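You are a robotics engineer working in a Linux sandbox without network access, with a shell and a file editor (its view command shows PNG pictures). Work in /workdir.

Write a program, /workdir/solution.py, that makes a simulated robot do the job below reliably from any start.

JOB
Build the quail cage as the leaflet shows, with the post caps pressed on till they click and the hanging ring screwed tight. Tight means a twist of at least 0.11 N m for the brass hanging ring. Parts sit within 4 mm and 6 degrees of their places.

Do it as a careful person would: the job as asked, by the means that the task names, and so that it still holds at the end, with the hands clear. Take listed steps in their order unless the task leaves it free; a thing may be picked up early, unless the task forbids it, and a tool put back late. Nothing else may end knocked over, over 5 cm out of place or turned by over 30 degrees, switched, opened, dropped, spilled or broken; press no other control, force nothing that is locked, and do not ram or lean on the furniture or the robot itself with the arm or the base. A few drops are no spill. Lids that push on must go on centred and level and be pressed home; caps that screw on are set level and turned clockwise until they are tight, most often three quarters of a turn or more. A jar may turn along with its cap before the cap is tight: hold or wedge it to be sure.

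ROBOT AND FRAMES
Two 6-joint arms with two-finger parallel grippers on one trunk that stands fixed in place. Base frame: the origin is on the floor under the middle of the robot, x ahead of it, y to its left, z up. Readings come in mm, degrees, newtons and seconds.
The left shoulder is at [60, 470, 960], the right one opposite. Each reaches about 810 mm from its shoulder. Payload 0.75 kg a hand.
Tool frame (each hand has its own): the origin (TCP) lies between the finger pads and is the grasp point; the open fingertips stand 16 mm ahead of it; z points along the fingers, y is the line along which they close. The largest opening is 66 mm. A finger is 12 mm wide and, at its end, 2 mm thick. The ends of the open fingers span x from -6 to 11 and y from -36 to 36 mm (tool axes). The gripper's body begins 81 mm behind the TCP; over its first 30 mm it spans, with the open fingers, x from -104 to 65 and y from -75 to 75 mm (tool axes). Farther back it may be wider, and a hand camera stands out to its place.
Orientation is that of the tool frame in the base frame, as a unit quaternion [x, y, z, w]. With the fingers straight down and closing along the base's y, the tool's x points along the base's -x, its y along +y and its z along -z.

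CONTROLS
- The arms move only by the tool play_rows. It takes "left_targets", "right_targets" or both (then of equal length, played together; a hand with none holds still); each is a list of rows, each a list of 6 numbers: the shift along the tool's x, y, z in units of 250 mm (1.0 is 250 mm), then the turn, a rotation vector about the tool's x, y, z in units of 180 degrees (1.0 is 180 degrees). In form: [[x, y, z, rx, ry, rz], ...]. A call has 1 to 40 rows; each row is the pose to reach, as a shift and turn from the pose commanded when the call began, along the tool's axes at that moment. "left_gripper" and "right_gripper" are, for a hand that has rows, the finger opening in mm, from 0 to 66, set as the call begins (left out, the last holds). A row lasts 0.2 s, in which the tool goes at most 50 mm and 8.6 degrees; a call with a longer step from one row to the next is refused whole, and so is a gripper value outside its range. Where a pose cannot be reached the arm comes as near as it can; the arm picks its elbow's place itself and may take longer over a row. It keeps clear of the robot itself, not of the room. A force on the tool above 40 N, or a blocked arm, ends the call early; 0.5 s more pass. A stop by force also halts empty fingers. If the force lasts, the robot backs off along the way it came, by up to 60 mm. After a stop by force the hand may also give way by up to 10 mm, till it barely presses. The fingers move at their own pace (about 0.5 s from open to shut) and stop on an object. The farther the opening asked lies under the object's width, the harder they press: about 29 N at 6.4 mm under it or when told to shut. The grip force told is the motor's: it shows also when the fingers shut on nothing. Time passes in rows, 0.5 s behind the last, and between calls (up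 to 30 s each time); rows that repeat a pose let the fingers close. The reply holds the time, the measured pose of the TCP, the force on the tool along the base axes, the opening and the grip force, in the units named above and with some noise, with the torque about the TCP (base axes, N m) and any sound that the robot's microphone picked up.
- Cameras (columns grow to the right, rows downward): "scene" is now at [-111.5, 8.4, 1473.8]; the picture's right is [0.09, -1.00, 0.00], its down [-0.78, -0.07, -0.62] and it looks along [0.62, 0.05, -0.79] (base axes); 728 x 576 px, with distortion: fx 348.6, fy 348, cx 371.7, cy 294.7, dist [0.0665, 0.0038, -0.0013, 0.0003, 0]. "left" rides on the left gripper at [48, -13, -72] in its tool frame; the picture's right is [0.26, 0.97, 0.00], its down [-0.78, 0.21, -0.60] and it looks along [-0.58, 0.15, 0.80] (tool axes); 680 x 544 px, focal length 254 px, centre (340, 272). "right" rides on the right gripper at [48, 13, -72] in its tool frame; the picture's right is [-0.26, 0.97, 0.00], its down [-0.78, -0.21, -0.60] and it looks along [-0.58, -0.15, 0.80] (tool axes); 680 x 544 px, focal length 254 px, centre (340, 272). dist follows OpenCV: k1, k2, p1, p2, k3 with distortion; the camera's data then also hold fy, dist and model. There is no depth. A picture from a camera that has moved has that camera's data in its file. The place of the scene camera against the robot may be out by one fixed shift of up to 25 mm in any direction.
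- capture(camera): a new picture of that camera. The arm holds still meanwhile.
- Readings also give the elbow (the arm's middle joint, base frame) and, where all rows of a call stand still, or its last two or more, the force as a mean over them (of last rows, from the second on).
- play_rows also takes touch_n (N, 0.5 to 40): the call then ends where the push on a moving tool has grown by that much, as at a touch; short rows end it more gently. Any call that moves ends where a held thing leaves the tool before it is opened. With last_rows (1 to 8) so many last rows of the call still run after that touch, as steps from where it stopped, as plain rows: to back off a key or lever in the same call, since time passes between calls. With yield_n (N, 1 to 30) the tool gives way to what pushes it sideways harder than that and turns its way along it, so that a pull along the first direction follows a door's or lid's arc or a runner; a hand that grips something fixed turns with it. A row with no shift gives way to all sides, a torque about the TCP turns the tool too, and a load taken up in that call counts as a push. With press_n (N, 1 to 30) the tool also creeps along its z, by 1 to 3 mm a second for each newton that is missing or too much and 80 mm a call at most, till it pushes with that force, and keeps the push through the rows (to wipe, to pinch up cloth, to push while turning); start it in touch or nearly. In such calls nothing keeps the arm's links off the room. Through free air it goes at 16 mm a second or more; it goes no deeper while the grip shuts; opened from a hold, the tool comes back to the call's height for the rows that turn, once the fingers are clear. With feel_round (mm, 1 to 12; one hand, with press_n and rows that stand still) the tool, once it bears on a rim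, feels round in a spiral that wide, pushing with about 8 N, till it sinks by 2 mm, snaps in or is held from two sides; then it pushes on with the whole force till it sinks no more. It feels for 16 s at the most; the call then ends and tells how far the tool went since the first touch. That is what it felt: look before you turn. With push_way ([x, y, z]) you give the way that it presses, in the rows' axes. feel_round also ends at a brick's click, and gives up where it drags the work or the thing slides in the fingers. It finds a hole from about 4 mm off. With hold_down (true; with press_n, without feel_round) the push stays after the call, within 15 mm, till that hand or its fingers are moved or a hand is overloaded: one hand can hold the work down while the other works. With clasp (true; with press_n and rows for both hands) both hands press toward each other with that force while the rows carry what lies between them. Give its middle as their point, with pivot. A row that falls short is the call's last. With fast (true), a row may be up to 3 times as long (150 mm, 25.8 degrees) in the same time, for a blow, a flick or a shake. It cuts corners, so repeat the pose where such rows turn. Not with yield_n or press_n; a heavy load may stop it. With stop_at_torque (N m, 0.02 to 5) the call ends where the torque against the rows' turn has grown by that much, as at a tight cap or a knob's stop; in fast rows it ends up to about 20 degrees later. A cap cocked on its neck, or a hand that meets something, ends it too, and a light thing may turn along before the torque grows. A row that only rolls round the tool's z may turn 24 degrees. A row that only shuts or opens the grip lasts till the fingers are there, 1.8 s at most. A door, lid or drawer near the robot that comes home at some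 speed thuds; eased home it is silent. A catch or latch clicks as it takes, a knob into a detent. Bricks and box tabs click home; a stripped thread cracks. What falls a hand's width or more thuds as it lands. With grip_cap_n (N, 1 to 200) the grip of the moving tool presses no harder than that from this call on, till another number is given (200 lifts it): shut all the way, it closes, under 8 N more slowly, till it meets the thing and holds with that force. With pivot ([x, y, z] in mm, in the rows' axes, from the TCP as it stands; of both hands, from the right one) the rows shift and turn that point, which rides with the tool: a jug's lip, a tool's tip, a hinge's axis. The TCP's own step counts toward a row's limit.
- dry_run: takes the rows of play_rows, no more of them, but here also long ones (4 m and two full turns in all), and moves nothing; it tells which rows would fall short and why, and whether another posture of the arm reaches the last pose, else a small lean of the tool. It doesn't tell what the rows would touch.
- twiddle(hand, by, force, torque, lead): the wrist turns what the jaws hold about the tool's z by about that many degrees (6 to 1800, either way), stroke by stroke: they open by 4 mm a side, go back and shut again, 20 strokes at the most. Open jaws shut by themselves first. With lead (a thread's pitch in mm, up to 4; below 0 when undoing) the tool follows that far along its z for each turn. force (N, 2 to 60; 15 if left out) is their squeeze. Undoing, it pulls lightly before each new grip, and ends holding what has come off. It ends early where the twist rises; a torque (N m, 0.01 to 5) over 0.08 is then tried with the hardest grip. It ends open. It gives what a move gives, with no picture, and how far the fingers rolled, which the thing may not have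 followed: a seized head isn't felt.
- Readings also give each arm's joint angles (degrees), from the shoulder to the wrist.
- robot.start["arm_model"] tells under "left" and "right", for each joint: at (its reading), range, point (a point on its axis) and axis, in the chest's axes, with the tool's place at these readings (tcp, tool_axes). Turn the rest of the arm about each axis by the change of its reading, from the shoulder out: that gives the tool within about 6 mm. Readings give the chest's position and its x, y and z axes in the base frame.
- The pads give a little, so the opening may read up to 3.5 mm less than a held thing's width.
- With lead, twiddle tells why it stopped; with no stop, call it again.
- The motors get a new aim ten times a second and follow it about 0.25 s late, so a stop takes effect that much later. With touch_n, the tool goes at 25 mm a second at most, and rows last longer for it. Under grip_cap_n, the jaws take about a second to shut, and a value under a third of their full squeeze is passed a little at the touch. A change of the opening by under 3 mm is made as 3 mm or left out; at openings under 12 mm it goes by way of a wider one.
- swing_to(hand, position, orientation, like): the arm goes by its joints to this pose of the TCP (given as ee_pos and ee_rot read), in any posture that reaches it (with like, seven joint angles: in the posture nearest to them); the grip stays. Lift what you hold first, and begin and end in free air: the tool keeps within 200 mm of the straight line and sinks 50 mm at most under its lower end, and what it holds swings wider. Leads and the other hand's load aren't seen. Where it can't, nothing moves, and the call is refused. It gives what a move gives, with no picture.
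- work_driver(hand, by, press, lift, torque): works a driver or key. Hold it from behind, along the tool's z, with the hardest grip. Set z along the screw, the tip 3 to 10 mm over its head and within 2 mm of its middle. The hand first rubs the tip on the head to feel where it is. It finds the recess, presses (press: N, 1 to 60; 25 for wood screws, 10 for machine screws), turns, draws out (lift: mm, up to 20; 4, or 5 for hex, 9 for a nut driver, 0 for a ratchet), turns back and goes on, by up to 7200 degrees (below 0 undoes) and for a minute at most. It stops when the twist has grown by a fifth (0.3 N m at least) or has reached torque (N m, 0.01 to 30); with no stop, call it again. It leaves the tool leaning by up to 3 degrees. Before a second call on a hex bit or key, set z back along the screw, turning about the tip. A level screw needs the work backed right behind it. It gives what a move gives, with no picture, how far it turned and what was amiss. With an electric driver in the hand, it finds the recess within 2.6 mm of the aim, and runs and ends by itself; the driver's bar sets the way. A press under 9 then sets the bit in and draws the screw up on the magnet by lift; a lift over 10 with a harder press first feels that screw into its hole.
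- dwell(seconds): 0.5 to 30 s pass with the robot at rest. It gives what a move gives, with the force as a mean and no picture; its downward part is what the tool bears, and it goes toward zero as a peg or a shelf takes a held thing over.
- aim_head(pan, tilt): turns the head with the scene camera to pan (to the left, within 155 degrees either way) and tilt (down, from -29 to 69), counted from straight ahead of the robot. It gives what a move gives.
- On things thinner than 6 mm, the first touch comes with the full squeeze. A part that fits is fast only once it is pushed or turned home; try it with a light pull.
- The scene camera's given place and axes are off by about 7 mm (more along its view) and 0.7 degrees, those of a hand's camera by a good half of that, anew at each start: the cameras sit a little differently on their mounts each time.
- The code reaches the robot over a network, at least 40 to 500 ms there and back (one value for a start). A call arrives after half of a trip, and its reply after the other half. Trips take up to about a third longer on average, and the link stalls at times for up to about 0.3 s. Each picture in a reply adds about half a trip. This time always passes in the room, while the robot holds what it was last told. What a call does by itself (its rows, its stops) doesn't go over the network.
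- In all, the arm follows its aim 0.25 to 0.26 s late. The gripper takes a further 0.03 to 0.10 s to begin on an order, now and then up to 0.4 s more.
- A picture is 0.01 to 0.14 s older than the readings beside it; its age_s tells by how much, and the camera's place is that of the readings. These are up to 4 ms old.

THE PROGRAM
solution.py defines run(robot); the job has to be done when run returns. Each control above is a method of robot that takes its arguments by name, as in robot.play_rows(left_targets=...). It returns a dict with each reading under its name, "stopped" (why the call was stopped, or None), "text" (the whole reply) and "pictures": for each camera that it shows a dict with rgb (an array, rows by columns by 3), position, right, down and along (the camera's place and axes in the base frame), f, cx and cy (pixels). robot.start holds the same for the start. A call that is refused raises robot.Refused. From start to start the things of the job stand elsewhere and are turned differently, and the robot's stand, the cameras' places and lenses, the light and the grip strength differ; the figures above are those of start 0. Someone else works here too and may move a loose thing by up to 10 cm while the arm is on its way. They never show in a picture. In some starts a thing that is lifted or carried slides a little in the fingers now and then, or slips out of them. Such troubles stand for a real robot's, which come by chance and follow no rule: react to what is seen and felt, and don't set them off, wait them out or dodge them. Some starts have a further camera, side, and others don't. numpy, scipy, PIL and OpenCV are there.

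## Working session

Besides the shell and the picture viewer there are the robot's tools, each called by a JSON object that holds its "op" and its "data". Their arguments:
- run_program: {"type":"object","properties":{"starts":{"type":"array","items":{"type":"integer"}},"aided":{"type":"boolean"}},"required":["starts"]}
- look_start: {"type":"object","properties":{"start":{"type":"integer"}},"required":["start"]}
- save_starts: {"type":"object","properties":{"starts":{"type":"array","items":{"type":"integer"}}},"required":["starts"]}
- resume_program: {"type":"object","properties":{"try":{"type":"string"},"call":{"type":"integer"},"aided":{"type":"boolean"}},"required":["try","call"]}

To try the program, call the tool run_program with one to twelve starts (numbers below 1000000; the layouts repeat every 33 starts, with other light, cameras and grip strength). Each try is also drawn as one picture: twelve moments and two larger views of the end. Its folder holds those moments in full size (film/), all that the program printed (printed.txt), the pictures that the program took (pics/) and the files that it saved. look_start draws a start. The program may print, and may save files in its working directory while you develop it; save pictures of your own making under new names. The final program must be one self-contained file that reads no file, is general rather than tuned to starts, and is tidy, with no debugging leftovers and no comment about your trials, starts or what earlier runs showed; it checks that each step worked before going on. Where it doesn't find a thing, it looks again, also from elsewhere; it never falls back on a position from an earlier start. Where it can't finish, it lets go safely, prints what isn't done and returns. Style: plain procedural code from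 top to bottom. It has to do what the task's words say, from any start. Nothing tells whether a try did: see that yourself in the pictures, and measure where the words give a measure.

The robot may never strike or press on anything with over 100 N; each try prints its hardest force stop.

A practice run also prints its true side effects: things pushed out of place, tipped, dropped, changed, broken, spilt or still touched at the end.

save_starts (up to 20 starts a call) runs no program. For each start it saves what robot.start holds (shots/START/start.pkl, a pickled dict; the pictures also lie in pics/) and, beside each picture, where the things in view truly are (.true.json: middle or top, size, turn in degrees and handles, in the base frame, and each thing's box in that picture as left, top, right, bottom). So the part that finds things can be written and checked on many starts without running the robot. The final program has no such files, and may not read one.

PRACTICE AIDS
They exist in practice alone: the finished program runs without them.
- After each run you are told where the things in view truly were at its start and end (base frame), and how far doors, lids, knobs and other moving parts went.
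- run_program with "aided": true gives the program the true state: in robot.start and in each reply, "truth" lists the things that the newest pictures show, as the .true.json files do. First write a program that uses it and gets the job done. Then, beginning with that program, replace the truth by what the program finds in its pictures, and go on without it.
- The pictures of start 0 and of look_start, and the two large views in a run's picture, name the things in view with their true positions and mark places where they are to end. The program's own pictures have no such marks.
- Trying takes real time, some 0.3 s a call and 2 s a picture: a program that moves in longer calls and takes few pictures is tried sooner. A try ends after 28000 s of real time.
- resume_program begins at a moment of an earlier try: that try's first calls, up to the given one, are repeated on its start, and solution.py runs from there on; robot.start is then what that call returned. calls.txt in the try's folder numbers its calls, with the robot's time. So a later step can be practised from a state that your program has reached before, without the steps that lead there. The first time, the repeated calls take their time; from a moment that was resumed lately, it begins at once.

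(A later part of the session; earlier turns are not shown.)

{"op": "run_program", "data": {"starts": [0,11,24,25,29,7,26,12,9,3,5,15], "aided": true}}

```text
start 0: the program ran to its end; ended at 2013 s after 1140 calls; force stops 0; side effects: none; picture: runs/022_start0/film.png
truly, at the start (base frame, mm): cage floor middle [541.0, 92.0, 748.0], turned -9.0 degrees; yellow seed cup middle [363.0, 134.0, 749.0], turned 20.0 degrees; blue grit cup middle [298.0, 376.0, 749.0], turned -2.0 degrees; white sand dish middle [373.0, 209.0, 749.0], turned 86.0 degrees; grooved corner post middle [395.0, -90.0, 828.0], turned -90.0 degrees; grooved corner post middle [460.0, -90.0, 828.0], turned -90.0 degrees; grooved corner post middle [525.0, -90.0, 828.0], turned -90.0 degrees; grooved corner post middle [590.0, -90.0, 828.0], turned -90.0 degrees; red feeding gate middle [360.0, 350.0, 762.0], turned -90.0 degrees; teal cage door middle [420.0, 350.0, 785.0], turned -90.0 degrees; barred wall panel middle [480.0, 350.0, 808.0], turned -90.0 degrees; barred wall panel middle [540.0, 350.0, 808.0], turned -90.0 degrees; barred wall panel middle [600.0, 350.0, 808.0], turned -90.0 degrees; domed cage roof middle [563.0, -320.0, 775.0], turned -174.0 degrees; brass post cap middle [351.0, -208.0, 744.0], turned -170.0 degrees; brass post cap middle [282.0, -237.0, 744.0], turned -149.0 degrees
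truly, at the end (base frame, mm): cage floor middle [342.0, 91.0, 748.0], turned 3.0 degrees; yellow seed cup middle [309.0, 49.0, 765.0], turned 15.0 degrees; blue grit cup middle [379.0, 53.0, 765.0], turned -104.0 degrees; white sand dish middle [340.0, 125.0, 765.0], turned 89.0 degrees; grooved corner post middle [424.0, 180.0, 839.0], turned -87.0 degrees; grooved corner post middle [254.0, 172.0, 839.0], turned 3.0 degrees; grooved corner post middle [431.0, 10.0, 839.0], turned -87.0 degrees; grooved corner post middle [261.0, 3.0, 839.0], turned -88.0 degrees; red feeding gate middle [347.0, 6.0, 786.0], turned -178.0 degrees; teal cage door middle [347.0, 6.0, 855.0], turned -178.0 degrees; barred wall panel middle [257.0, 87.0, 832.0], turned -88.0 degrees; barred wall panel middle [427.0, 94.0, 832.0], turned -88.0 degrees; domed cage roof middle [343.0, 90.0, 945.0], turned -88.0 degrees; brass post cap middle [254.0, 172.0, 929.0], turned -134.0 degrees; brass post cap middle [261.0, 3.0, 929.0], turned -25.0 degrees; brass post cap middle [431.0, 10.0, 929.0], turned -91.0 degrees
[196] Trying again: the left arm was stopped: stopped in row 6 (left hand): the held thing left the tool; the commanded pose is now the measured one
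[795] Trying again: the cap 3 is not where it was
[805] Trying again: the cap 3 is not where it was
[1040] Trying again: not found: ring
[1072] Trying again: not found: ring
[1102] Trying again: not found: ring
[1136] STOPPED AS not found: ring
[1140] FINISHED

start 11: the program ran to its end; ended at 1486 s after 954 calls; force stops 0; side effects: none; picture: runs/022_start11/film.png
truly, at the start (base frame, mm): cage floor middle [556.0, 118.0, 748.0], turned 159.0 degrees; yellow seed cup middle [343.0, 162.0, 749.0], turned 95.0 degrees; blue grit cup middle [331.0, 261.0, 749.0], turned -122.0 degrees; white sand dish middle [308.0, 21.0, 749.0], turned -17.0 degrees; grooved corner post middle [395.0, -40.0, 828.0], turned -90.0 degrees; grooved corner post middle [460.0, -40.0, 828.0], turned -90.0 degrees; grooved corner post middle [525.0, -40.0, 828.0], turned -90.0 degrees; grooved corner post middle [590.0, -40.0, 828.0], turned -90.0 degrees; red feeding gate middle [360.0, 400.0, 762.0], turned -90.0 degrees; teal cage door middle [420.0, 400.0, 785.0], turned -90.0 degrees; barred wall panel middle [480.0, 400.0, 808.0], turned -90.0 degrees; barred wall panel middle [540.0, 400.0, 808.0], turned -90.0 degrees; barred wall panel middle [600.0, 400.0, 808.0], turned -90.0 degrees; domed cage roof middle [582.0, -239.0, 775.0], turned -86.0 degrees; brass post cap middle [676.0, -87.0, 744.0], turned 117.0 degrees; brass post cap middle [359.0, -273.0, 744.0], turned -106.0 degrees
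truly, at the end (base frame, mm): cage floor middle [337.0, 106.0, 748.0], turned -178.0 degrees; yellow seed cup middle [372.0, 146.0, 765.0], turned 82.0 degrees; blue grit cup middle [300.0, 145.0, 765.0], turned -137.0 degrees; white sand dish middle [339.0, 72.0, 765.0], turned -36.0 degrees; grooved corner post middle [420.0, 192.0, 839.0], turned -88.0 degrees; grooved corner post middle [250.0, 188.0, 839.0], turned 1.0 degrees; grooved corner post middle [425.0, 22.0, 839.0], turned -88.0 degrees; grooved corner post middle [255.0, 18.0, 839.0], turned -89.0 degrees; red feeding gate middle [335.0, 190.0, 786.0], turned -179.0 degrees; teal cage door middle [336.0, 190.0, 855.0], turned -179.0 degrees; barred wall panel middle [423.0, 107.0, 832.0], turned -89.0 degrees; barred wall panel middle [340.0, 20.0, 832.0], turned -179.0 degrees; barred wall panel middle [252.0, 103.0, 832.0], turned -88.0 degrees; domed cage roof middle [338.0, 106.0, 945.0], turned 2.0 degrees; brass post cap middle [425.0, 22.0, 929.0], turned -119.0 degrees; brass post cap middle [250.0, 189.0, 929.0], turned -133.0 degrees
[22] Trying again: the dish is not where it was
[954] FINISHED

start 24: the program ran to its end; ended at 1489 s after 1105 calls; force stops 0; side effects: none; picture: runs/022_start24/film.png
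truly, at the start (base frame, mm): cage floor middle [588.0, 107.0, 748.0], turned -77.0 degrees; yellow seed cup middle [401.0, 89.0, 749.0], turned 60.0 degrees; blue grit cup middle [322.0, 55.0, 749.0], turned -161.0 degrees; white sand dish middle [351.0, -136.0, 749.0], turned -41.0 degrees; grooved corner post middle [445.0, -90.0, 828.0], turned -90.0 degrees; grooved corner post middle [510.0, -90.0, 828.0], turned -90.0 degrees; grooved corner post middle [575.0, -90.0, 828.0], turned -90.0 degrees; grooved corner post middle [640.0, -90.0, 828.0], turned -90.0 degrees; red feeding gate middle [410.0, 350.0, 762.0], turned -90.0 degrees; teal cage door middle [470.0, 350.0, 785.0], turned -90.0 degrees; barred wall panel middle [530.0, 350.0, 808.0], turned -90.0 degrees; barred wall panel middle [590.0, 350.0, 808.0], turned -90.0 degrees; barred wall panel middle [650.0, 350.0, 808.0], turned -90.0 degrees; domed cage roof middle [691.0, -307.0, 775.0], turned -60.0 degrees; brass post cap middle [403.0, 218.0, 744.0], turned 148.0 degrees; brass post cap middle [353.0, -324.0, 744.0], turned -113.0 degrees
truly, at the end (base frame, mm): cage floor middle [388.0, 92.0, 748.0], turned -89.0 degrees; yellow seed cup middle [346.0, 127.0, 765.0], turned 62.0 degrees; blue grit cup middle [349.0, 55.0, 765.0], turned -144.0 degrees; white sand dish middle [423.0, 93.0, 765.0], turned 51.0 degrees; grooved corner post middle [300.0, 175.0, 839.0], turned 1.0 degrees; grooved corner post middle [475.0, 9.0, 839.0], turned 1.0 degrees; grooved corner post middle [305.0, 5.0, 839.0], turned -89.0 degrees; red feeding gate middle [303.0, 89.0, 786.0], turned -89.0 degrees; teal cage door middle [303.0, 90.0, 855.0], turned -88.0 degrees; barred wall panel middle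 [390.0, 7.0, 832.0], turned -179.0 degrees; barred wall panel middle [385.0, 176.0, 832.0], turned -178.0 degrees; domed cage roof middle [387.0, 91.0, 945.0], turned 1.0 degrees; brass post cap middle [470.0, 178.0, 929.0], turned 61.0 degrees; brass post cap middle [475.0, 9.0, 930.0], turned -93.0 degrees; brass post cap middle [525.0, -233.0, 744.0], turned -132.0 degrees; brass post cap middle [300.0, 175.0, 929.0], turned -150.0 degrees
[840] Trying again: the cap 3 does not go into its place
[920] Trying again: the cap 3 does not go into its place
[994] Trying again: the cap 3 does not go into its place
[1080] STOPPED AS the cap 3 does not go into its place
[1105] FINISHED

start 25: the program ran to its end; ended at 1359 s after 925 calls; force stops 0; side effects: none; picture: runs/022_start25/film.png
truly, at the start (base frame, mm): cage floor middle [475.0, 29.0, 748.0], turned -95.0 degrees; yellow seed cup middle [292.0, -52.0, 749.0], turned 70.0 degrees; blue grit cup middle [295.0, 274.0, 749.0], turned -136.0 degrees; white sand dish middle [291.0, 125.0, 749.0], turned -179.0 degrees; grooved corner post middle [395.0, -140.0, 828.0], turned -90.0 degrees; grooved corner post middle [460.0, -140.0, 828.0], turned -90.0 degrees; grooved corner post middle [525.0, -140.0, 828.0], turned -90.0 degrees; grooved corner post middle [590.0, -140.0, 828.0], turned -90.0 degrees; red feeding gate middle [360.0, 300.0, 762.0], turned -90.0 degrees; teal cage door middle [420.0, 300.0, 785.0], turned -90.0 degrees; barred wall panel middle [480.0, 300.0, 808.0], turned -90.0 degrees; barred wall panel middle [540.0, 300.0, 808.0], turned -90.0 degrees; barred wall panel middle [600.0, 300.0, 808.0], turned -90.0 degrees; domed cage roof middle [547.0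, -346.0, 775.0], turned 82.0 degrees; brass post cap middle [332.0, -288.0, 744.0], turned 151.0 degrees; brass post cap middle [373.0, -340.0, 744.0], turned 142.0 degrees
truly, at the end (base frame, mm): cage floor middle [343.0, 96.0, 748.0], turned -90.0 degrees; yellow seed cup middle [304.0, 133.0, 765.0], turned 160.0 degrees; blue grit cup middle [304.0, 61.0, 765.0], turned -151.0 degrees; grooved corner post middle [258.0, 181.0, 839.0], turned 0.0 degrees; grooved corner post middle [258.0, 11.0, 839.0], turned -90.0 degrees; red feeding gate middle [258.0, 96.0, 786.0], turned 90.0 degrees; teal cage door middle [259.0, 97.0, 855.0], turned 90.0 degrees; barred wall panel middle [343.0, 181.0, 832.0], turned 180.0 degrees; domed cage roof middle [343.0, 96.0, 945.0], turned -180.0 degrees; brass post cap middle [258.0, 11.0, 929.0], turned -1.0 degrees; brass post cap middle [429.0, 11.0, 929.0], turned -89.0 degrees; brass post cap middle [258.0, 181.0, 929.0], turned -135.0 degrees; brass post cap middle [429.0, 181.0, 929.0], turned 59.0 degrees; brass hanging ring middle [343.0, 96.0, 1002.0], turned -112.0 degrees
[925] FINISHED

start 29: the program ran to its end; ended at 235 s after 159 calls; force stops 0; side effects: qafas cap is still touched; picture: runs/022_start29/film.png
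truly, at the start (base frame, mm): cage floor middle [488.0, 20.0, 748.0], turned -76.0 degrees; yellow seed cup middle [379.0, -398.0, 749.0], turned 135.0 degrees; blue grit cup middle [294.0, -195.0, 749.0], turned 158.0 degrees; white sand dish middle [314.0, -53.0, 749.0], turned -98.0 degrees; grooved corner post middle [395.0, -190.0, 828.0], turned -90.0 degrees; grooved corner post middle [460.0, -190.0, 828.0], turned -90.0 degrees; grooved corner post middle [525.0, -190.0, 828.0], turned -90.0 degrees; grooved corner post middle [590.0, -190.0, 828.0], turned -90.0 degrees; red feeding gate middle [360.0, 250.0, 762.0], turned -90.0 degrees; teal cage door middle [420.0, 250.0, 785.0], turned -90.0 degrees; barred wall panel middle [480.0, 250.0, 808.0], turned -90.0 degrees; barred wall panel middle [540.0, 250.0, 808.0], turned -90.0 degrees; barred wall panel middle [600.0, 250.0, 808.0], turned -90.0 degrees; domed cage roof middle [595.0, -424.0, 775.0], turned -101.0 degrees; brass post cap middle [362.0, -141.0, 744.0], turned 101.0 degrees; brass post cap middle [612.0, -136.0, 744.0], turned -156.0 degrees
truly, at the end (base frame, mm): cage floor middle [488.0, 20.0, 748.0], turned -76.0 degrees; yellow seed cup middle [379.0, -398.0, 749.0], turned 135.0 degrees; blue grit cup middle [294.0, -195.0, 749.0], turned 158.0 degrees; white sand dish middle [441.0, -290.0, 749.0], turned -127.0 degrees; grooved corner post middle [395.0, -190.0, 828.0], turned -90.0 degrees; grooved corner post middle [460.0, -190.0, 828.0], turned -90.0 degrees; grooved corner post middle [525.0, -190.0, 828.0], turned -90.0 degrees; grooved corner post middle [590.0, -190.0, 828.0], turned -90.0 degrees; red feeding gate middle [360.0, 250.0, 762.0], turned -90.0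 degrees; teal cage door middle [420.0, 250.0, 785.0], turned -90.0 degrees; barred wall panel middle [480.0, 250.0, 808.0], turned -90.0 degrees; barred wall panel middle [540.0, 250.0, 808.0], turned -90.0 degrees; barred wall panel middle [600.0, 250.0, 808.0], turned -90.0 degrees; domed cage roof middle [595.0, -424.0, 775.0], turned -101.0 degrees; brass post cap middle [503.0, 485.0, 749.0], turned 117.0 degrees; brass post cap middle [612.0, -136.0, 744.0], turned -156.0 degrees
[82] Trying again: the cap 1 does not go into its place
[111] Trying again: the cap 1 does not go into its place
[135] Trying again: the cap 1 does not go into its place
[159] END Trouble('the cap 1 does not go into its place')

start 7: the program ran to its end; ended at 1478 s after 929 calls; force stops 1, the hardest at 40 N; side effects: none; picture: runs/022_start7/film.png
truly, at the start (base frame, mm): cage floor middle [613.0, 96.0, 748.0], turned 109.0 degrees; yellow seed cup middle [355.0, 68.0, 749.0], turned 24.0 degrees; blue grit cup middle [377.0, 490.0, 749.0], turned 118.0 degrees; white sand dish middle [348.0, -128.0, 749.0], turned -36.0 degrees; grooved corner post middle [445.0, -90.0, 828.0], turned -90.0 degrees; grooved corner post middle [510.0, -90.0, 828.0], turned -90.0 degrees; grooved corner post middle [575.0, -90.0, 828.0], turned -90.0 degrees; grooved corner post middle [640.0, -90.0, 828.0], turned -90.0 degrees; red feeding gate middle [410.0, 350.0, 762.0], turned -90.0 degrees; teal cage door middle [470.0, 350.0, 785.0], turned -90.0 degrees; barred wall panel middle [530.0, 350.0, 808.0], turned -90.0 degrees; barred wall panel middle [590.0, 350.0, 808.0], turned -90.0 degrees; barred wall panel middle [650.0, 350.0, 808.0], turned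 -90.0 degrees; domed cage roof middle [715.0, -297.0, 775.0], turned 107.0 degrees; brass post cap middle [408.0, 143.0, 744.0], turned -9.0 degrees; brass post cap middle [556.0, -219.0, 744.0], turned -58.0 degrees
truly, at the end (base frame, mm): cage floor middle [355.0, 125.0, 748.0], turned 82.0 degrees; blue grit cup middle [399.0, 155.0, 765.0], turned 66.0 degrees; white sand dish middle [321.0, 129.0, 765.0], turned 46.0 degrees; grooved corner post middle [451.0, 202.0, 839.0], turned -98.0 degrees; grooved corner post middle [282.0, 224.0, 839.0], turned -98.0 degrees; grooved corner post middle [427.0, 29.0, 839.0], turned -8.0 degrees; grooved corner post middle [259.0, 52.0, 839.0], turned -98.0 degrees; red feeding gate middle [439.0, 114.0, 786.0], turned -98.0 degrees; teal cage door middle [441.0, 117.0, 855.0], turned -97.0 degrees; barred wall panel middle [344.0, 40.0, 832.0], turned 172.0 degrees; barred wall panel middle [367.0, 213.0, 833.0], turned 173.0 degrees; barred wall panel middle [271.0, 137.0, 832.0], turned -98.0 degrees; domed cage roof middle [358.0, 137.0, 957.0], turned 173.0 degrees; brass post cap middle [544.0, 573.0, 744.0], turned 142.0 degrees; brass post cap middle [556.0, -219.0, 744.0], turned -58.0 degrees; brass post cap middle [320.0, -268.0, 744.0], turned 25.0 degrees
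[432] Trying again: the left arm was stopped: stopped in row 6 (left hand): the force on the tool passed its limit at 40 N (the readings are from after the stop); the commanded pose is now the measured one
[537] Trying again: the left arm was stopped: stopped in row 5 (left hand): the held thing left the tool; the commanded pose is now the measured one
[769] Trying again: the roof does not go into its place
[844] Trying again: the roof does not go into its place
[923] Trying again: the roof does not go into its place
[923] STOPPED AS the right arm does not reach far enough
[929] FINISHED

start 26: the program ran to its end; ended at 309 s after 182 calls; force stops 0; side effects: none; picture: runs/022_start26/film.png
truly, at the start (base frame, mm): cage floor middle [537.0, 64.0, 748.0], turned -10.0 degrees; yellow seed cup middle [350.0, -9.0, 749.0], turned 80.0 degrees; blue grit cup middle [665.0, 231.0, 749.0], turned 126.0 degrees; white sand dish middle [310.0, 245.0, 749.0], turned -5.0 degrees; grooved corner post middle [395.0, -90.0, 828.0], turned -90.0 degrees; grooved corner post middle [460.0, -90.0, 828.0], turned -90.0 degrees; grooved corner post middle [525.0, -90.0, 828.0], turned -90.0 degrees; grooved corner post middle [590.0, -90.0, 828.0], turned -90.0 degrees; red feeding gate middle [360.0, 350.0, 762.0], turned -90.0 degrees; teal cage door middle [420.0, 350.0, 785.0], turned -90.0 degrees; barred wall panel middle [480.0, 350.0, 808.0], turned -90.0 degrees; barred wall panel middle [540.0, 350.0, 808.0], turned -90.0 degrees; barred wall panel middle [600.0, 350.0, 808.0], turned -90.0 degrees; domed cage roof middle [587.0, -317.0, 775.0], turned -127.0 degrees; brass post cap middle [352.0, 161.0, 744.0], turned -149.0 degrees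; brass post cap middle [270.0, -204.0, 744.0], turned -122.0 degrees
truly, at the end (base frame, mm): cage floor middle [340.0, 94.0, 748.0], turned 1.0 degrees; yellow seed cup middle [297.0, -69.0, 749.0], turned 80.0 degrees; blue grit cup middle [665.0, 231.0, 749.0], turned 126.0 degrees; white sand dish middle [339.0, 128.0, 765.0], turned -16.0 degrees; grooved corner post middle [395.0, -90.0, 828.0], turned -90.0 degrees; grooved corner post middle [460.0, -90.0, 828.0], turned -90.0 degrees; grooved corner post middle [525.0, -90.0, 828.0], turned -90.0 degrees; grooved corner post middle [590.0, -90.0, 828.0], turned -90.0 degrees; red feeding gate middle [360.0, 350.0, 762.0], turned -90.0 degrees; teal cage door middle [420.0, 350.0, 785.0], turned -90.0 degrees; barred wall panel middle [480.0, 350.0, 808.0], turned -90.0 degrees; barred wall panel middle [540.0, 350.0, 808.0], turned -90.0 degrees; barred wall panel middle [600.0, 350.0, 808.0], turned -90.0 degrees; domed cage roof middle [587.0, -317.0, 775.0], turned -127.0 degrees; brass post cap middle [514.0, 508.0, 744.0], turned -164.0 degrees; brass post cap middle [270.0, -204.0, 744.0], turned -122.0 degrees
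[150] Trying again: the dish is not where it was
[180] Trying again: no grasp brings the blue to its place
[180] Trying again: no grasp brings the blue to its place
[180] Trying again: no grasp brings the blue to its place
[180] STOPPED AS no grasp brings the blue to its place
[182] FINISHED

start 12: the program ran to its end; ended at 1590 s after 888 calls; force stops 0; side effects: none; picture: runs/022_start12/film.png
truly, at the start (base frame, mm): cage floor middle [538.0, 34.0, 748.0], turned 151.0 degrees; yellow seed cup middle [320.0, 139.0, 749.0], turned 180.0 degrees; blue grit cup middle [298.0, 54.0, 749.0], turned -133.0 degrees; white sand dish middle [282.0, -102.0, 749.0], turned -84.0 degrees; grooved corner post middle [395.0, -140.0, 828.0], turned -90.0 degrees; grooved corner post middle [460.0, -140.0, 828.0], turned -90.0 degrees; grooved corner post middle [525.0, -140.0, 828.0], turned -90.0 degrees; grooved corner post middle [590.0, -140.0, 828.0], turned -90.0 degrees; red feeding gate middle [360.0, 300.0, 762.0], turned -90.0 degrees; teal cage door middle [420.0, 300.0, 785.0], turned -90.0 degrees; barred wall panel middle [480.0, 300.0, 808.0], turned -90.0 degrees; barred wall panel middle [540.0, 300.0, 808.0], turned -90.0 degrees; barred wall panel middle [600.0, 300.0, 808.0], turned -90.0 degrees; domed cage roof middle [576.0, -324.0, 775.0], turned 83.0 degrees; brass post cap middle [356.0, -58.0, 744.0], turned 121.0 degrees; brass post cap middle [428.0, -326.0, 744.0], turned 48.0 degrees
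truly, at the end (base frame, mm): cage floor middle [344.0, 88.0, 748.0], turned -179.0 degrees; blue grit cup middle [308.0, 127.0, 765.0], turned -131.0 degrees; white sand dish middle [345.0, 54.0, 765.0], turned -23.0 degrees; grooved corner post middle [258.0, 172.0, 839.0], turned 1.0 degrees; grooved corner post middle [261.0, 2.0, 839.0], turned -88.0 degrees; barred wall panel middle [259.0, 87.0, 832.0], turned -89.0 degrees; domed cage roof middle [343.0, 89.0, 945.0], turned -179.0 degrees; brass post cap middle [428.0, 175.0, 929.0], turned -119.0 degrees; brass post cap middle [257.0, 172.0, 929.0], turned -137.0 degrees; brass post cap middle [261.0, 2.0, 929.0], turned -45.0 degrees; brass post cap middle [431.0, 5.0, 929.0], turned -89.0 degrees; brass hanging ring middle [343.0, 89.0, 1002.0], turned 143.0 degrees
[66] Trying again: the cap 0 is not where it was
[888] FINISHED

start 9: the program ran to its end; ended at 504 s after 255 calls; force stops 0; side effects: none; picture: runs/022_start9/film.png
truly, at the start (base frame, mm): cage floor middle [503.0, 93.0, 748.0], turned -82.0 degrees; yellow seed cup middle [295.0, 339.0, 749.0], turned 178.0 degrees; blue grit cup middle [344.0, 197.0, 749.0], turned 180.0 degrees; white sand dish middle [292.0, -29.0, 749.0], turned 3.0 degrees; grooved corner post middle [395.0, -90.0, 828.0], turned -90.0 degrees; grooved corner post middle [460.0, -90.0, 828.0], turned -90.0 degrees; grooved corner post middle [525.0, -90.0, 828.0], turned -90.0 degrees; grooved corner post middle [590.0, -90.0, 828.0], turned -90.0 degrees; red feeding gate middle [360.0, 350.0, 762.0], turned -90.0 degrees; teal cage door middle [420.0, 350.0, 785.0], turned -90.0 degrees; barred wall panel middle [480.0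, 350.0, 808.0], turned -90.0 degrees; barred wall panel middle [540.0, 350.0, 808.0], turned -90.0 degrees; barred wall panel middle [600.0, 350.0, 808.0], turned -90.0 degrees; domed cage roof middle [680.0, -291.0, 775.0], turned -119.0 degrees; brass post cap middle [389.0, -194.0, 744.0], turned 135.0 degrees; brass post cap middle [291.0, -259.0, 744.0], turned -50.0 degrees
truly, at the end (base frame, mm): cage floor middle [340.0, 87.0, 748.0], turned -89.0 degrees; yellow seed cup middle [295.0, 339.0, 749.0], turned 178.0 degrees; blue grit cup middle [406.0, 506.0, 754.0], turned -169.0 degrees; white sand dish middle [374.0, 88.0, 765.0], turned -73.0 degrees; grooved corner post middle [395.0, -90.0, 828.0], turned -90.0 degrees; grooved corner post middle [460.0, -90.0, 828.0], turned -90.0 degrees; grooved corner post middle [525.0, -90.0, 828.0], turned -90.0 degrees; grooved corner post middle [590.0, -90.0, 828.0], turned -90.0 degrees; red feeding gate middle [360.0, 350.0, 762.0], turned -90.0 degrees; teal cage door middle [420.0, 350.0, 785.0], turned -90.0 degrees; barred wall panel middle [480.0, 350.0, 808.0], turned -90.0 degrees; barred wall panel middle [540.0, 350.0, 808.0], turned -90.0 degrees; barred wall panel middle [600.0, 350.0, 808.0], turned -90.0 degrees; domed cage roof middle [680.0, -291.0, 775.0], turned -119.0 degrees; brass post cap middle [389.0, -194.0, 744.0], turned 135.0 degrees; brass post cap middle [291.0, -259.0, 744.0], turned -50.0 degrees
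[21] Trying again: the dish is not where it was
[167] Trying again: the left arm was stopped: stopped in row 8 (left hand): the held thing left the tool; the commanded pose is now the measured one
[196] Trying again: not found: blue
[225] Trying again: not found: blue
[252] STOPPED AS not found: blue
[255] FINISHED

start 3: the program ran to its end; ended at 1647 s after 986 calls; force stops 0; side effects: none; picture: runs/022_start3/film.png
truly, at the start (base frame, mm): cage floor middle [515.0, 16.0, 748.0], turned -82.0 degrees; yellow seed cup middle [292.0, -135.0, 749.0], turned 46.0 degrees; blue grit cup middle [336.0, 111.0, 749.0], turned -127.0 degrees; white sand dish middle [342.0, -261.0, 749.0], turned -26.0 degrees; grooved corner post middle [395.0, -190.0, 828.0], turned -90.0 degrees; grooved corner post middle [460.0, -190.0, 828.0], turned -90.0 degrees; grooved corner post middle [525.0, -190.0, 828.0], turned -90.0 degrees; grooved corner post middle [590.0, -190.0, 828.0], turned -90.0 degrees; red feeding gate middle [360.0, 250.0, 762.0], turned -90.0 degrees; teal cage door middle [420.0, 250.0, 785.0], turned -90.0 degrees; barred wall panel middle [480.0, 250.0, 808.0], turned -90.0 degrees; barred wall panel middle [540.0, 250.0, 808.0], turned -90.0 degrees; barred wall panel middle [600.0, 250.0, 808.0], turned -90.0 degrees; domed cage roof middle [627.0, -439.0, 775.0], turned 48.0 degrees; brass post cap middle [442.0, -515.0, 744.0], turned 164.0 degrees; brass post cap middle [308.0, -57.0, 744.0], turned -90.0 degrees
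truly, at the end (base frame, mm): cage floor middle [343.0, 50.0, 748.0], turned -90.0 degrees; yellow seed cup middle [304.0, 87.0, 765.0], turned 150.0 degrees; blue grit cup middle [304.0, 13.0, 765.0], turned -156.0 degrees; white sand dish middle [377.0, 52.0, 765.0], turned -86.0 degrees; grooved corner post middle [428.0, 135.0, 839.0], turned -90.0 degrees; grooved corner post middle [258.0, 135.0, 839.0], turned 0.0 degrees; grooved corner post middle [428.0, -38.0, 839.0], turned -90.0 degrees; grooved corner post middle [258.0, -40.0, 839.0], turned -90.0 degrees; red feeding gate middle [258.0, 50.0, 786.0], turned 90.0 degrees; teal cage door middle [258.0, 46.0, 855.0], turned -91.0 degrees; barred wall panel middle [343.0, -39.0, 833.0], turned 1.0 degrees; barred wall panel middle [428.0, 49.0, 832.0], turned -90.0 degrees; barred wall panel middle [343.0, 135.0, 832.0], turned 0.0 degrees; domed cage roof middle [630.0, -439.0, 775.0], turned 47.0 degrees; brass post cap middle [442.0, -515.0, 744.0], turned 164.0 degrees; brass post cap middle [575.0, 413.0, 743.0], turned 167.0 degrees
[576] Trying again: the left arm does not reach far enough
[727] Trying again: the roof does not go into its place
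[811] Trying again: the roof does not go into its place
[893] Trying again: the roof does not go into its place
[970] STOPPED AS the roof does not go into its place
[986] FINISHED

start 5: the program ran to its end; ended at 553 s after 372 calls; force stops 0; side effects: none; picture: runs/022_start5/film.png
truly, at the start (base frame, mm): cage floor middle [544.0, 98.0, 748.0], turned 60.0 degrees; yellow seed cup middle [331.0, -195.0, 749.0], turned -29.0 degrees; blue grit cup middle [292.0, 203.0, 749.0], turned 55.0 degrees; white sand dish middle [327.0, 43.0, 749.0], turned 130.0 degrees; grooved corner post middle [395.0, -90.0, 828.0], turned -90.0 degrees; grooved corner post middle [460.0, -90.0, 828.0], turned -90.0 degrees; grooved corner post middle [525.0, -90.0, 828.0], turned -90.0 degrees; grooved corner post middle [590.0, -90.0, 828.0], turned -90.0 degrees; red feeding gate middle [360.0, 350.0, 762.0], turned -90.0 degrees; teal cage door middle [420.0, 350.0, 785.0], turned -90.0 degrees; barred wall panel middle [480.0, 350.0, 808.0], turned -90.0 degrees; barred wall panel middle [540.0, 350.0, 808.0], turned -90.0 degrees; barred wall panel middle [600.0, 350.0, 808.0], turned -90.0 degrees; domed cage roof middle [547.0, -357.0, 775.0], turned 50.0 degrees; brass post cap middle [281.0, -31.0, 744.0], turned -73.0 degrees; brass post cap middle [360.0, -294.0, 744.0], turned -112.0 degrees
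truly, at the end (base frame, mm): cage floor middle [345.0, 86.0, 748.0], turned 91.0 degrees; yellow seed cup middle [387.0, 50.0, 765.0], turned 73.0 degrees; blue grit cup middle [385.0, 123.0, 765.0], turned 57.0 degrees; white sand dish middle [312.0, 85.0, 765.0], turned 133.0 degrees; grooved corner post middle [429.0, 172.0, 839.0], turned -90.0 degrees; grooved corner post middle [259.0, 170.0, 839.0], turned 1.0 degrees; grooved corner post middle [432.0, 2.0, 839.0], turned -89.0 degrees; grooved corner post middle [262.0, 0.0, 839.0], turned -89.0 degrees; red feeding gate middle [360.0, 350.0, 762.0], turned -90.0 degrees; teal cage door middle [420.0, 350.0, 785.0], turned -90.0 degrees; barred wall panel middle [362.0, 51.0, 783.0], turned -129.0 degrees; barred wall panel middle [540.0, 350.0, 808.0], turned -90.0 degrees; barred wall panel middle [600.0, 350.0, 808.0], turned -90.0 degrees; domed cage roof middle [547.0, -357.0, 775.0], turned 50.0 degrees; brass post cap middle [583.0, 512.0, 744.0], turned 46.0 degrees; brass post cap middle [360.0, -294.0, 744.0], turned -112.0 degrees
[366] Trying again: the left arm does not reach far enough
[366] STOPPED AS the left arm does not reach far enough
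[372] FINISHED

start 15: the program ran to its end; ended at 1295 s after 821 calls; force stops 4, the hardest at 61 N; side effects: none; picture: runs/022_start15/film.png
truly, at the start (base frame, mm): cage floor middle [547.0, 87.0, 748.0], turned 141.0 degrees; yellow seed cup middle [307.0, 393.0, 749.0], turned 26.0 degrees; blue grit cup middle [507.0, 514.0, 749.0], turned -157.0 degrees; white sand dish middle [340.0, 152.0, 749.0], turned 7.0 degrees; grooved corner post middle [395.0, -90.0, 828.0], turned -90.0 degrees; grooved corner post middle [460.0, -90.0, 828.0], turned -90.0 degrees; grooved corner post middle [525.0, -90.0, 828.0], turned -90.0 degrees; grooved corner post middle [590.0, -90.0, 828.0], turned -90.0 degrees; red feeding gate middle [360.0, 350.0, 762.0], turned -90.0 degrees; teal cage door middle [420.0, 350.0, 785.0], turned -90.0 degrees; barred wall panel middle [480.0, 350.0, 808.0], turned -90.0 degrees; barred wall panel middle [540.0, 350.0, 808.0], turned -90.0 degrees; barred wall panel middle [600.0, 350.0, 808.0], turned -90.0 degrees; domed cage roof middle [542.0, -323.0, 775.0], turned 92.0 degrees; brass post cap middle [358.0, -299.0, 744.0], turned -122.0 degrees; brass post cap middle [651.0, -169.0, 744.0], turned -168.0 degrees
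truly, at the end (base frame, mm): cage floor middle [339.0, 91.0, 748.0], turned -179.0 degrees; yellow seed cup middle [374.0, 132.0, 765.0], turned -3.0 degrees; blue grit cup middle [302.0, 131.0, 765.0], turned 144.0 degrees; white sand dish middle [340.0, 57.0, 765.0], turned 8.0 degrees; grooved corner post middle [423.0, 177.0, 839.0], turned -89.0 degrees; grooved corner post middle [253.0, 175.0, 839.0], turned 1.0 degrees; grooved corner post middle [426.0, 7.0, 839.0], turned 1.0 degrees; grooved corner post middle [256.0, 5.0, 839.0], turned -89.0 degrees; red feeding gate middle [338.0, 176.0, 786.0], turned -179.0 degrees; teal cage door middle [338.0, 176.0, 855.0], turned -179.0 degrees; barred wall panel middle [424.0, 92.0, 832.0], turned -89.0 degrees; barred wall panel middle [341.0, 6.0, 832.0], turned -179.0 degrees; barred wall panel middle [254.0, 90.0, 832.0], turned -89.0 degrees; domed cage roof middle [340.0, 91.0, 945.0], turned 91.0 degrees; brass post cap middle [426.0, 7.0, 929.0], turned -76.0 degrees; brass post cap middle [256.0, 5.0, 929.0], turned 150.0 degrees
[784] Trying again: the left arm was stopped: stopped in row 4 (left hand): the force on the tool passed its limit at 60 N (the readings are from after the stop); the commanded pose is now the measured one
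[795] Trying again: the left arm was stopped: stopped in row 4 (left hand): the force on the tool passed its limit at 48 N (the readings are from after the stop); the commanded pose is now the measured one
[806] Trying again: the left arm was stopped: stopped in row 4 (left hand): the force on the tool passed its limit at 61 N (the readings are from after the stop); the commanded pose is now the measured one
[816] STOPPED AS the left arm was stopped: stopped in row 4 (left hand): the force on the tool passed its limit at 60 N (the readings are from after the stop); the commanded pose is now the measured one
[821] FINISHED
```

```bash
cd /workdir; for L in $(seq 0 32); do echo -n "$L: "; tail -n 2 /tmp/fk/$L.out | tr '\n' ' ' | cut -c1-130; echo; done; cat dev/lg.py dev/sl.py show.py | cut -c1-200
```

```text
0: [817] FINISHED 

1: [398] STOPPED AS no grasp brings the wall 0 to its place [401] FINISHED 

2: [899] FINISHED 

3: [806] FINISHED 

4: [814] FINISHED 

5: [770] FINISHED 

6: [191] STOPPED AS no grasp brings the wall 2 to its place [193] FINISHED 

7: [796] FINISHED 

8: [813] FINISHED 

9: [790] FINISHED 

10: [818] FINISHED 

11: [879] FINISHED 

12: [821] FINISHED 

13: [866] FINISHED 

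14: [200] STOPPED AS no grasp brings the wall 2 to its place [203] FINISHED 

15: [794] FINISHED 

16: [853] FINISHED 

17: [837] FINISHED 

18: [840] FINISHED 

19: [838] FINISHED 

20: [772] FINISHED 

21: [791] FINISHED 

22: [201] STOPPED AS no grasp brings the wall 2 to its place [204] FINISHED 

23: [790] FINISHED 

24: [835] FINISHED 

25: [856] FINISHED 

26: [793] FINISHED 

27: [776] FINISHED 

28: [802] FINISHED 

29: [834] FINISHED 

30: [820] FINISHED 

31: [209] STOPPED AS no grasp brings the wall 2 to its place [212] FINISHED 

32: [789] FINISHED 

import sys,re,glob,numpy as np
run,a,b=sys.argv[1],int(sys.argv[2]),int(sys.argv[3]);mv='m' in sys.argv[4:];out=[]
for l in open(glob.glob(f'/workdir/runs/{run}')[0]+'/log.txt'):
    m=re.match(r'\[(\d+) \d+s\] *(.*)',l)
    if not m or not a<=int(m[1])<=b:continue
    t=re.sub(r' +',' ',m[2]).replace('[ ','[').replace(' ]',']')
    if re.match(r'[lr] \[',t) and not mv or t.startswith(('anchor','plan')) and 'p' not in sys.argv[4:] and not mv:continue
    if t.startswith('fingers') and not mv and not t.startswith('fingers 0'):continue
    if t.startswith('est-true'):
        E=[(n,np.array(list(map(float,v.split()))),tt) for n,v,tt in re.findall(r'(\w+(?: \d)?)\[(.*?)\](t\S+)',t[9:])];f=[e for e in E if e[0]=='floor']
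        out[-1]+=' |'+(f' F{f[0][1][:2]}' if f else '')+''.join(f' {n}{(v-(f[0][1] if f else 0)).round(1)}{tt}' for k,(n,v,tt) in enumerate(E) if n!='floor' and(k==len(E)-1 or abs(v-(f[0][1] if f else
    if t.startswith('look'):t=re.sub(r'racks=\d+ ','',t[5:]).replace('post','p').replace('floor','f').replace('wall','w')
    if t.startswith('CK'):t=t.split(' wall ')[0] if 'place wall' not in t else t
    out.append(m[1]+' '+t[:230])
print('\n'.join(out))
import sys,re,glob,numpy as np
for d in sorted(glob.glob('runs/'+sys.argv[1])):
    out=[];held=None
    for l in open(d+'/log.txt'):
        m=re.match(r'\[(\d+) \d+s\] *(.*)',l)
        if not m:continue
        t=m[2]
        if t.startswith('fingers 0'):held=True
        elif t.startswith('fingers'):held=False
        if t.startswith('look'):
            for n,v in re.findall(r'([a-z]+(?: \d)?):\[(.*?)\]',t)[-1:]:
                v=np.array(list(map(float,v.split())))
                if held and n!='floor' and 'floor:' not in t and (np.linalg.norm(v[:3])>4.5 or np.linalg.norm(v[3:])>5):out.append(f"{m[1]}{t.split()[1]} {n} {v[2]:.0f}z {np.linalg.norm(v[:2]):.0f}xy 
    print(d[5:],'; '.join(out)[:520])
import cv2,sys,numpy as np
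# show.py cols scale files[:x0,y0,x1,y1][@rot]
cols=int(sys.argv[1]);sc=float(sys.argv[2]);ims=[]
for a in sys.argv[3:]:
    rot=a.endswith('@');a=a.rstrip('@')
    f,*c=a.split(':');im=cv2.imread(f)
    if c: x0,y0,x1,y1=map(int,c[0].split(','));im=im[y0:y1,x0:x1]
    if rot: im=im[::-1,::-1]
    im=cv2.resize(im,None,fx=sc,fy=sc,interpolation=cv2.INTER_CUBIC if sc>1 else cv2.INTER_AREA)
    cv2.putText(im,f.split('/')[-1][:-4],(3,14),0,.5,(0,0,255),1);ims.append(im)
H=max(i.shape[0] for i in ims);W=max(i.shape[1] for i in ims)
ims=[cv2.copyMakeBorder(i,0,H-i.shape[0],0,W-i.shape[1],0) for i in ims]
while len(ims)%cols: ims.append(ims[0]*0)
cv2.imwrite('/workdir/v/a.png',np.vstack([np.hstack(ims[i:i+cols]) for i in range(0,len(ims),cols)]))
```

```bash
cd /workdir && for s in 11 25 12; do echo "== $s"; grep -E "roll|CK place_ring" runs/022_start$s/log.txt | tail -n 16 | cut -c1-200; done; ls runs/022_start11 | grep -v -E "^(o_|st_|ck_)"
```

```text
== 11
[866 1290s] CK place_ring  wall 2383 cpu 109
[924 1390s]   roll (160.0, 5) {'stop_at_torque': 0.17} True q5 -160 [-0.5 -1.5  0. ] [-0.25, -0.05, 0.04] [-8.7, 11.4, -4.0]
[926 1397s]   roll (-20.0, 8) {} True q5 20 [ 1.3  0.1 -0.7] [-0.14, -0.04, -0.02] [-2.9, 4.7, -1.1]
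[928 1407s]   roll (160.0, 5) {'stop_at_torque': 0.17} True q5 -160 [-1.4  0.2 -0.7] [0.22, 0.1, 0.08] [0.2, -1.4, 3.3]
[930 1414s]   roll (-20.0, 8) {} True q5 20 [ 0.4  0.2 -0.1] [-0.26, -0.17, -0.03] [-5.2, 8.7, -2.9]
[932 1423s]   roll (160.0, 5) {'stop_at_torque': 0.17} True q5 -160 [ 0.3 -0.4 -0.5] [0.08, 0.05, 0.04] [0.7, -0.8, 4.4]
[934 1430s]   roll (-20.0, 8) {} True q5 20 [ 0.  -0.  -0.4] [-0.2, -0.17, 0.0] [-4.6, 7.2, -3.2]
[936 1440s]   roll (160.0, 5) {'stop_at_torque': 0.17} True q5 -160 [-0.4  0.2 -0.5] [-0.11, 0.09, 0.07] [-2.2, 2.9, -0.6]
[938 1446s]   roll (-20.0, 8) {} True q5 20 [ 0.5 -0.5  0.1] [0.3, 0.13, 0.01] [4.8, -7.9, 4.3]
[940 1456s]   roll (160.0, 5) {'stop_at_torque': 0.17} True q5 -160 [-1.2  0.2 -0.4] [-0.24, -0.25, 0.0] [-6.1, 6.5, 0.6]
[942 1462s]   roll (-20.0, 8) {} True q5 19 [-0.2 -0.9  0.3] [0.11, 0.05, 0.0] [1.9, -3.1, 2.4]
[944 1468s]   roll (160.0, 5) {'stop_at_torque': 0.17} False q5 -49 [-0.5  0.  -0.1] [-0.27, -0.27, -0.07] [-3.3, 4.5, 0.3]
[945 1469s]   roll (160.0, 4) {'stop_at_torque': 0.17} False q5 -55 [-0.5  0.3  0.2] [-0.26, -0.25, -0.09] [-4.4, 5.4, -0.9]
== 25
[823 1198s] CK place_ring  wall 2296 cpu 100
[915 1341s]   roll (160.0, 5) {'stop_at_torque': 0.17} False q5 -52 [-2.1 -1.7 -0.9] [0.0, 0.01, -0.11] [1.1, -1.9, 1.2]
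[916 1342s]   roll (160.0, 4) {'stop_at_torque': 0.17} False q5 -57 [-0.2 -0.4 -0.1] [0.02, -0.06, -0.14] [1.6, -2.1, 0.1]
== 12
[781 1366s] CK place_ring  wall 2530 cpu 94
[862 1523s]   roll (160.0, 5) {'stop_at_torque': 0.17} True q5 -160 [-3.6  0.  -2.1] [0.11, -0.06, 0.08] [1.0, -0.9, 7.7]
[864 1530s]   roll (-20.0, 8) {} True q5 20 [-1.2  0.5 -3.5] [0.22, 0.14, -0.04] [-0.7, 0.1, 2.5]
[866 1533s]   roll (160.0, 5) {'stop_at_torque': 0.17} False q5 10 [ 1.  -0.3  0.2] [-0.23, -0.22, -0.05] [-3.2, 4.5, -4.9]
[867 1536s]   roll (160.0, 4) {'stop_at_torque': 0.17} False q5 -5 [ 0.1 -0.3  0.2] [-0.11, -0.21, -0.05] [-3.7, 4.5, -5.0]
calls.txt
film
film.png
log.pkl
log.txt
pics
printed.txt
solution.py
```

```bash
cd /workdir && for d in runs/022_*; do echo $d $(stat -c %y $d/log.txt | cut -c12-19) $(tail -n1 $d/log.txt | cut -c1-60); done; python3 dev/lg.py 022_start25 895 925 m | cut -c1-200; grep -n -i "truly\|ring" runs/022_start25/printed.txt | head -5
```

```text
runs/022_start0 06:16:14 [1140 2013s] CK end wall 3366 cpu 167
runs/022_start11 06:06:17 [954 1486s] CK end wall 2762 cpu 117
runs/022_start12 06:07:02 [888 1590s] CK end wall 2839 cpu 107
runs/022_start15 05:58:49 [821 1295s] CK end wall 2368 cpu 96
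runs/022_start24 06:17:27 [1105 1489s] CK end wall 3433 cpu 128
runs/022_start25 06:01:57 [925 1359s] CK end wall 2556 cpu 114
runs/022_start26 05:28:35 [182 309s] CK end wall 532 cpu 32
runs/022_start29 05:26:35 [159 235s] CK end wall 433 cpu 20
runs/022_start3 06:13:54 [986 1646s] CK end wall 3251 cpu 111
runs/022_start5 05:36:24 [372 553s] CK end wall 973 cpu 52
runs/022_start7 06:06:42 [929 1478s] CK end wall 2840 cpu 133
runs/022_start9 05:33:12 [255 504s] CK end wall 808 cpu 62
895 l [505.1 436. 751.9] err [2. 0.1 0.5 -0.2 -0.2 -0.] F [-9.6, 0.6, 4.5] 
896 l [505.1 436. 751.9] err [0.2 -0.3 -0.4 -0. -0.1 0.] F [13.3, -0.3, -5.6] 
897 fingers 0 21.0 26.4
898 l [504.7 436. 786.4] err [-0.2 0.4 -1.2 0.1 -0.1 -0.1] F [0.0, 0.4, -6.8] c
899 l ring=60 ring:[-0.1 -0.6 0.6 -0.3 2.8 -0.8]
901 l [342.8 95.4 1018.3] err [1.7 0.2 1.2 -0.2 -0.4 0.2] F [-1.2, 1.8, 1.2] 
903 try slid ring [-0.1 -0.4 2.1 1.5 -0.2 0.1]
903 rl roof=86 f=61 ring=83 roof:[2.3 -0.3 -0.3 0.1 0.1 -0.1] ring:[2.1 0.3 1.6 1.8 -0.4 -0.]
904 l [345.3 95.9 1010.9] err [-0.3 -0.2 -1.3 -0. 0.1 -0.1] F [10.4, -15.2, 4.4] 
906 try slid ring [-0.3 -0.9 0.4 0.1 0. -0.]
906 rl roof=94 f=53 ring=95
907 l [345.6 96.6 1008.6] err [0.2 -0. 0.9 0.1 0. -0.1] F [10.1, -13.5, 4.8] 
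908 l [345.6 96.6 1005.1] err [0.2 0.1 1.2 0. -0. -0.1] F [9.8, -14.0, 4.6] 
909 l [345.6 96.6 1001.6] err [-0.1 0.1 -0.1 -0. -0. -0.1] F [9.7, -14.1, 4.4] c
910 l [345.6 96.6 998.1] err [-0.7 -0.3 -3.3 0. 0.2 -0.2] F [-4.2, 6.4, 1.6] c
911 l [345.6 96.6 994.6] err [-0.8 -0. 0.1 -0.2 -0.1 -0.] F [10.4, -14.1, 4.1] c
912 l [345.6 96.6 992.1] err [-0.8 0.1 2.6 -0.2 -0.1 -0.] F [-3.9, 3.2, 5.6] c
913 l [345.6 96.6 989.6] err [0.2 -0.7 4.5 -0.5 -0.4 0.] F [3.7, -6.9, 15.3] c
913 lowered to 2.5
914 l [345.6 96.6 991.1] err [-0.7 0.5 1.5 -0.2 -0.1 -0.1] F [1.4, -3.0, 7.9] c
915 STOPPED play_rows stopped in row 38 (left hand): the torque grew by the amount asked; the commanded pose is now the measured one
915 roll (160.0, 5) {'stop_at_torque': 0.17} False q5 -52 [-2.1 -1.7 -0.9] [0.0, 0.01, -0.11] [1.1, -1.9, 1.2]
916 STOPPED play_rows stopped in row 3 (left hand): the torque grew by the amount asked; the commanded pose is now the measured one
916 roll (160.0, 4) {'stop_at_torque': 0.17} False q5 -57 [-0.2 -0.4 -0.1] [0.02, -0.06, -0.14] [1.6, -2.1, 0.1]
917 fingers 36.6 36.8 0.0
918 l [342.2 94.4 1036.6] err [0.4 -0.1 5.6 -0.7 -0.5 0.4] F [-8.3, 11.4, -7.0] c
919 anchor left [-0.02 0.31 -0.02 -0.01 -0.03 0.]
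921 try slid ring [0.1 0.4 2.1 -2.2 -1.6 -6.9]
921 rl roof=97 f=55 ring=67 ring:[-0.7 0.2 2.2 -2.2 -1.5 -7.2]
921 sits ring True [1.7 2.1]
922 fingers 50.8 50.8 0.0
923 l [330. 470. 1080.] err [0.4 0. -0.6 -0. -0.1 -0.1] F [8.5, -0.1, 6.1] 
924 fingers 64.8 64.8 0.1
925 r [330. -470. 1080.] err [-1. -0.1 -2.7 0.8 -0.1 -0.1] F [7.4, -0.1, 6.2] 
925 PRINT FINISHED
925 CK end
```

```bash
cd /workdir && python3 dev/lg.py 022_start12 850 875 m | cut -c1-200; echo; python3 dev/lg.py 022_start11 915 925 m | cut -c1-200; echo;  grep -E "roll" runs/021_start7/log.txt | cut -c1-170; sed -n '915,918p' runs/022_start25/calls.txt | cut -c1-400
```

```text
850 try slid floor [0.2 0.1 -0. -0. -0. -0.]
850 try slid ring [0. 0.1 -0.5 0.2 0.1 0.4]
850 rl p2=57 p3=64 roof=85 f=52 ring=57
851 l [338.3 90.3 1012.] err [2. -1.8 4.5 -1. -0.6 -0.1] F [10.1, -14.4, 2.8] 
852 l [338.3 90.3 1012.] err [0. 0.7 -2.9 0.3 0.3 -0.1] F [-1.1, 3.5, 0.5] 
853 l [338.3 90.3 1012.] err [-0.5 0.1 0.3 -0.1 0. -0.1] F [7.2, -9.6, 0.3] 
854 l [338.3 90.3 1008.5] err [-0.3 -0.5 0.3 -0.1 -0.1 -0.1] F [2.3, -2.4, 5.4] 
855 l [338.3 90.3 1005.] err [-0.5 -0.4 1.1 0.1 0. 0.1] F [0.5, -1.0, 3.3] c
856 l [338.3 90.3 1001.5] err [-0.3 0.4 0.4 0.2 0. 0.1] F [10.5, -13.9, 3.2] c
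857 l [338.3 90.3 998.] err [-0.3 1. 1.5 0.3 0.1 0.1] F [10.3, -14.0, 2.5] c
858 l [338.3 90.3 995.5] err [0.1 0.9 2.1 -0. -0.1 0.2] F [10.8, -15.2, 5.0] c
859 l [338.3 90.3 993.] err [0.3 0.2 4.2 -0.4 -0.2 -0.2] F [5.8, -7.1, 16.8] c
859 lowered to 2.2
860 l [338.3 90.3 994.2] err [0.2 0.5 3. -0.3 -0.2 -0.1] F [3.5, -2.6, 11.4] c
862 roll (160.0, 5) {'stop_at_torque': 0.17} True q5 -160 [-3.6 0. -2.1] [0.11, -0.06, 0.08] [1.0, -0.9, 7.7]
863 fingers 52 52.1 0.2
864 roll (-20.0, 8) {} True q5 20 [-1.2 0.5 -3.5] [0.22, 0.14, -0.04] [-0.7, 0.1, 2.5]
865 fingers 0 25.4 33.0
866 STOPPED play_rows stopped in row 4 (left hand): the torque grew by the amount asked; the commanded pose is now the measured one
866 roll (160.0, 5) {'stop_at_torque': 0.17} False q5 10 [1. -0.3 0.2] [-0.23, -0.22, -0.05] [-3.2, 4.5, -4.9]
867 STOPPED play_rows stopped in row 5 (left hand): the torque grew by the amount asked; the commanded pose is now the measured one
867 roll (160.0, 4) {'stop_at_torque': 0.17} False q5 -5 [0.1 -0.3 0.2] [-0.11, -0.21, -0.05] [-3.7, 4.5, -5.0]
868 fingers 36.6 36.3 0.0
869 l [335.3 88.9 1035.7] err [-0.9 0.6 7.6 -0.7 -0.6 0.2] F [-8.6, 12.4, -7.7] c
870 anchor left [0.01 0.25 -0.03 0. 0. 0.]
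872 try slid floor [0.3 -0.1 -0. -0. -0. -0.1]
872 try slid ring [0.4 0.4 1.3 0.1 -3.1 6.9]
872 rl p2=54 p3=67 roof=77 f=52 ring=48 ring:[-0.3 1.1 0.9 0.5 -4.4 7.7]
875 r [237.9 62.6 987.5] err [-3.2 2.3 2.1 0.4 -0.6 0.3] F [-0.7, -14.2, 0.4] 

915 l [329.8 98. 1010.7] err [0.2 -0.1 -0.9 0. -0. -0.1] F [10.4, -14.6, 2.7] 
916 l [329.8 98. 1006.3] err [-0. -0.1 0.4 -0. -0. -0.2] F [10.1, -14.6, 4.2] c
917 l [329.8 98. 1002.8] err [0.4 -0.2 -0.9 -0. -0.3 -0.1] F [2.2, -3.2, 3.7] c
918 l [329.8 98. 999.3] err [0.3 0.1 -0.6 -0. -0.3 -0.1] F [3.1, -3.1, 5.5] c
919 l [329.8 98. 995.8] err [0.4 -0.2 0.8 -0.1 -0.4 -0.1] F [4.6, -5.1, 12.6] c
920 l [329.8 98. 993.3] err [0.8 -0.4 3.3 -0.3 -0.5 -0.1] F [6.6, -10.0, 15.5] c
921 l [329.8 98. 990.8] err [0.8 -0.4 5.7 -0.6 -0.7 -0.1] F [5.3, -9.4, 18.2] c
921 lowered to 2.9
922 l [329.8 98. 993.6] err [0.7 -0.2 3. -0.6 -0.6 -0.2] F [-8.6, 11.1, -4.3] c
924 roll (160.0, 5) {'stop_at_torque': 0.17} True q5 -160 [-0.5 -1.5 0.] [-0.25, -0.05, 0.04] [-8.7, 11.4, -4.0]
925 fingers 52 52.2 0.1

[751 1220s]   roll (160.0, 5) {'stop_at_torque': 0.17} True q5 -160 [-1.  -2.7 -0.8] [-0.3, 0.01, 0.1] [-0.5, 1.7, 0.3]
[753 1227s]   roll (-20.0, 8) {} True q5 20 [-0.1  0.3 -1.4] [0.28, 0.18, 0.01] [4.6, -4.9, 5.1]
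[755 1244s]   roll (160.0, 5) {'stop_at_torque': 0.17} True q5 -160 [ 1.8  0.  -0.2] [-0.27, 0.22, 0.1] [10.5, -9.8, 12.3]
[757 1252s]   roll (-20.0, 8) {} True q5 20 [-2.6 -0.9 -1.8] [0.02, 0.0, -0.05] [-1.4, 1.5, 0.9]
[759 1269s]   roll (160.0, 5) {'stop_at_torque': 0.17} True q5 -160 [1.3 0.7 0.7] [-0.31, -0.1, 0.11] [-2.8, 3.1, 0.4]
[761 1276s]   roll (-20.0, 8) {} True q5 20 [-0.7 -0.3 -2.8] [-0.03, -0.12, -0.04] [-3.9, 4.2, 0.4]
[763 1295s]   roll (160.0, 5) {'stop_at_torque': 0.17} True q5 -160 [ 1.7  1.3 -0.1] [-0.33, 0.0, 0.1] [2.1, -1.0, 4.5]
[765 1302s]   roll (-20.0, 8) {} True q5 20 [-1.4 -0.3 -2.3] [0.13, 0.14, -0.05] [1.8, -1.4, 1.7]
[767 1321s]   roll (160.0, 5) {'stop_at_torque': 0.17} True q5 -159 [1.5 0.2 1.4] [-0.35, -0.2, 0.11] [-0.5, 2.5, 2.5]
[769 1327s]   roll (-20.0, 8) {} True q5 20 [-1.6 -0.1 -2.3] [0.23, 0.13, -0.03] [1.5, -3.5, 3.6]
[771 1338s]   roll (160.0, 5) {'stop_at_torque': 0.17} False q5 -47 [0.6 0.5 0.2] [-0.27, -0.12, -0.06] [-6.1, 6.5, -6.6]
[772 1339s]   roll (160.0, 4) {'stop_at_torque': 0.17} False q5 -50 [ 0.2 -0.1 -0.1] [-0.33, -0.17, -0.2] [-5.1, 6.7, -4.9]
915 1341.2 s play_rows
916 1342.5 s play_rows
917 1343.7 s play_rows
918 1345.7 s play_rows
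```

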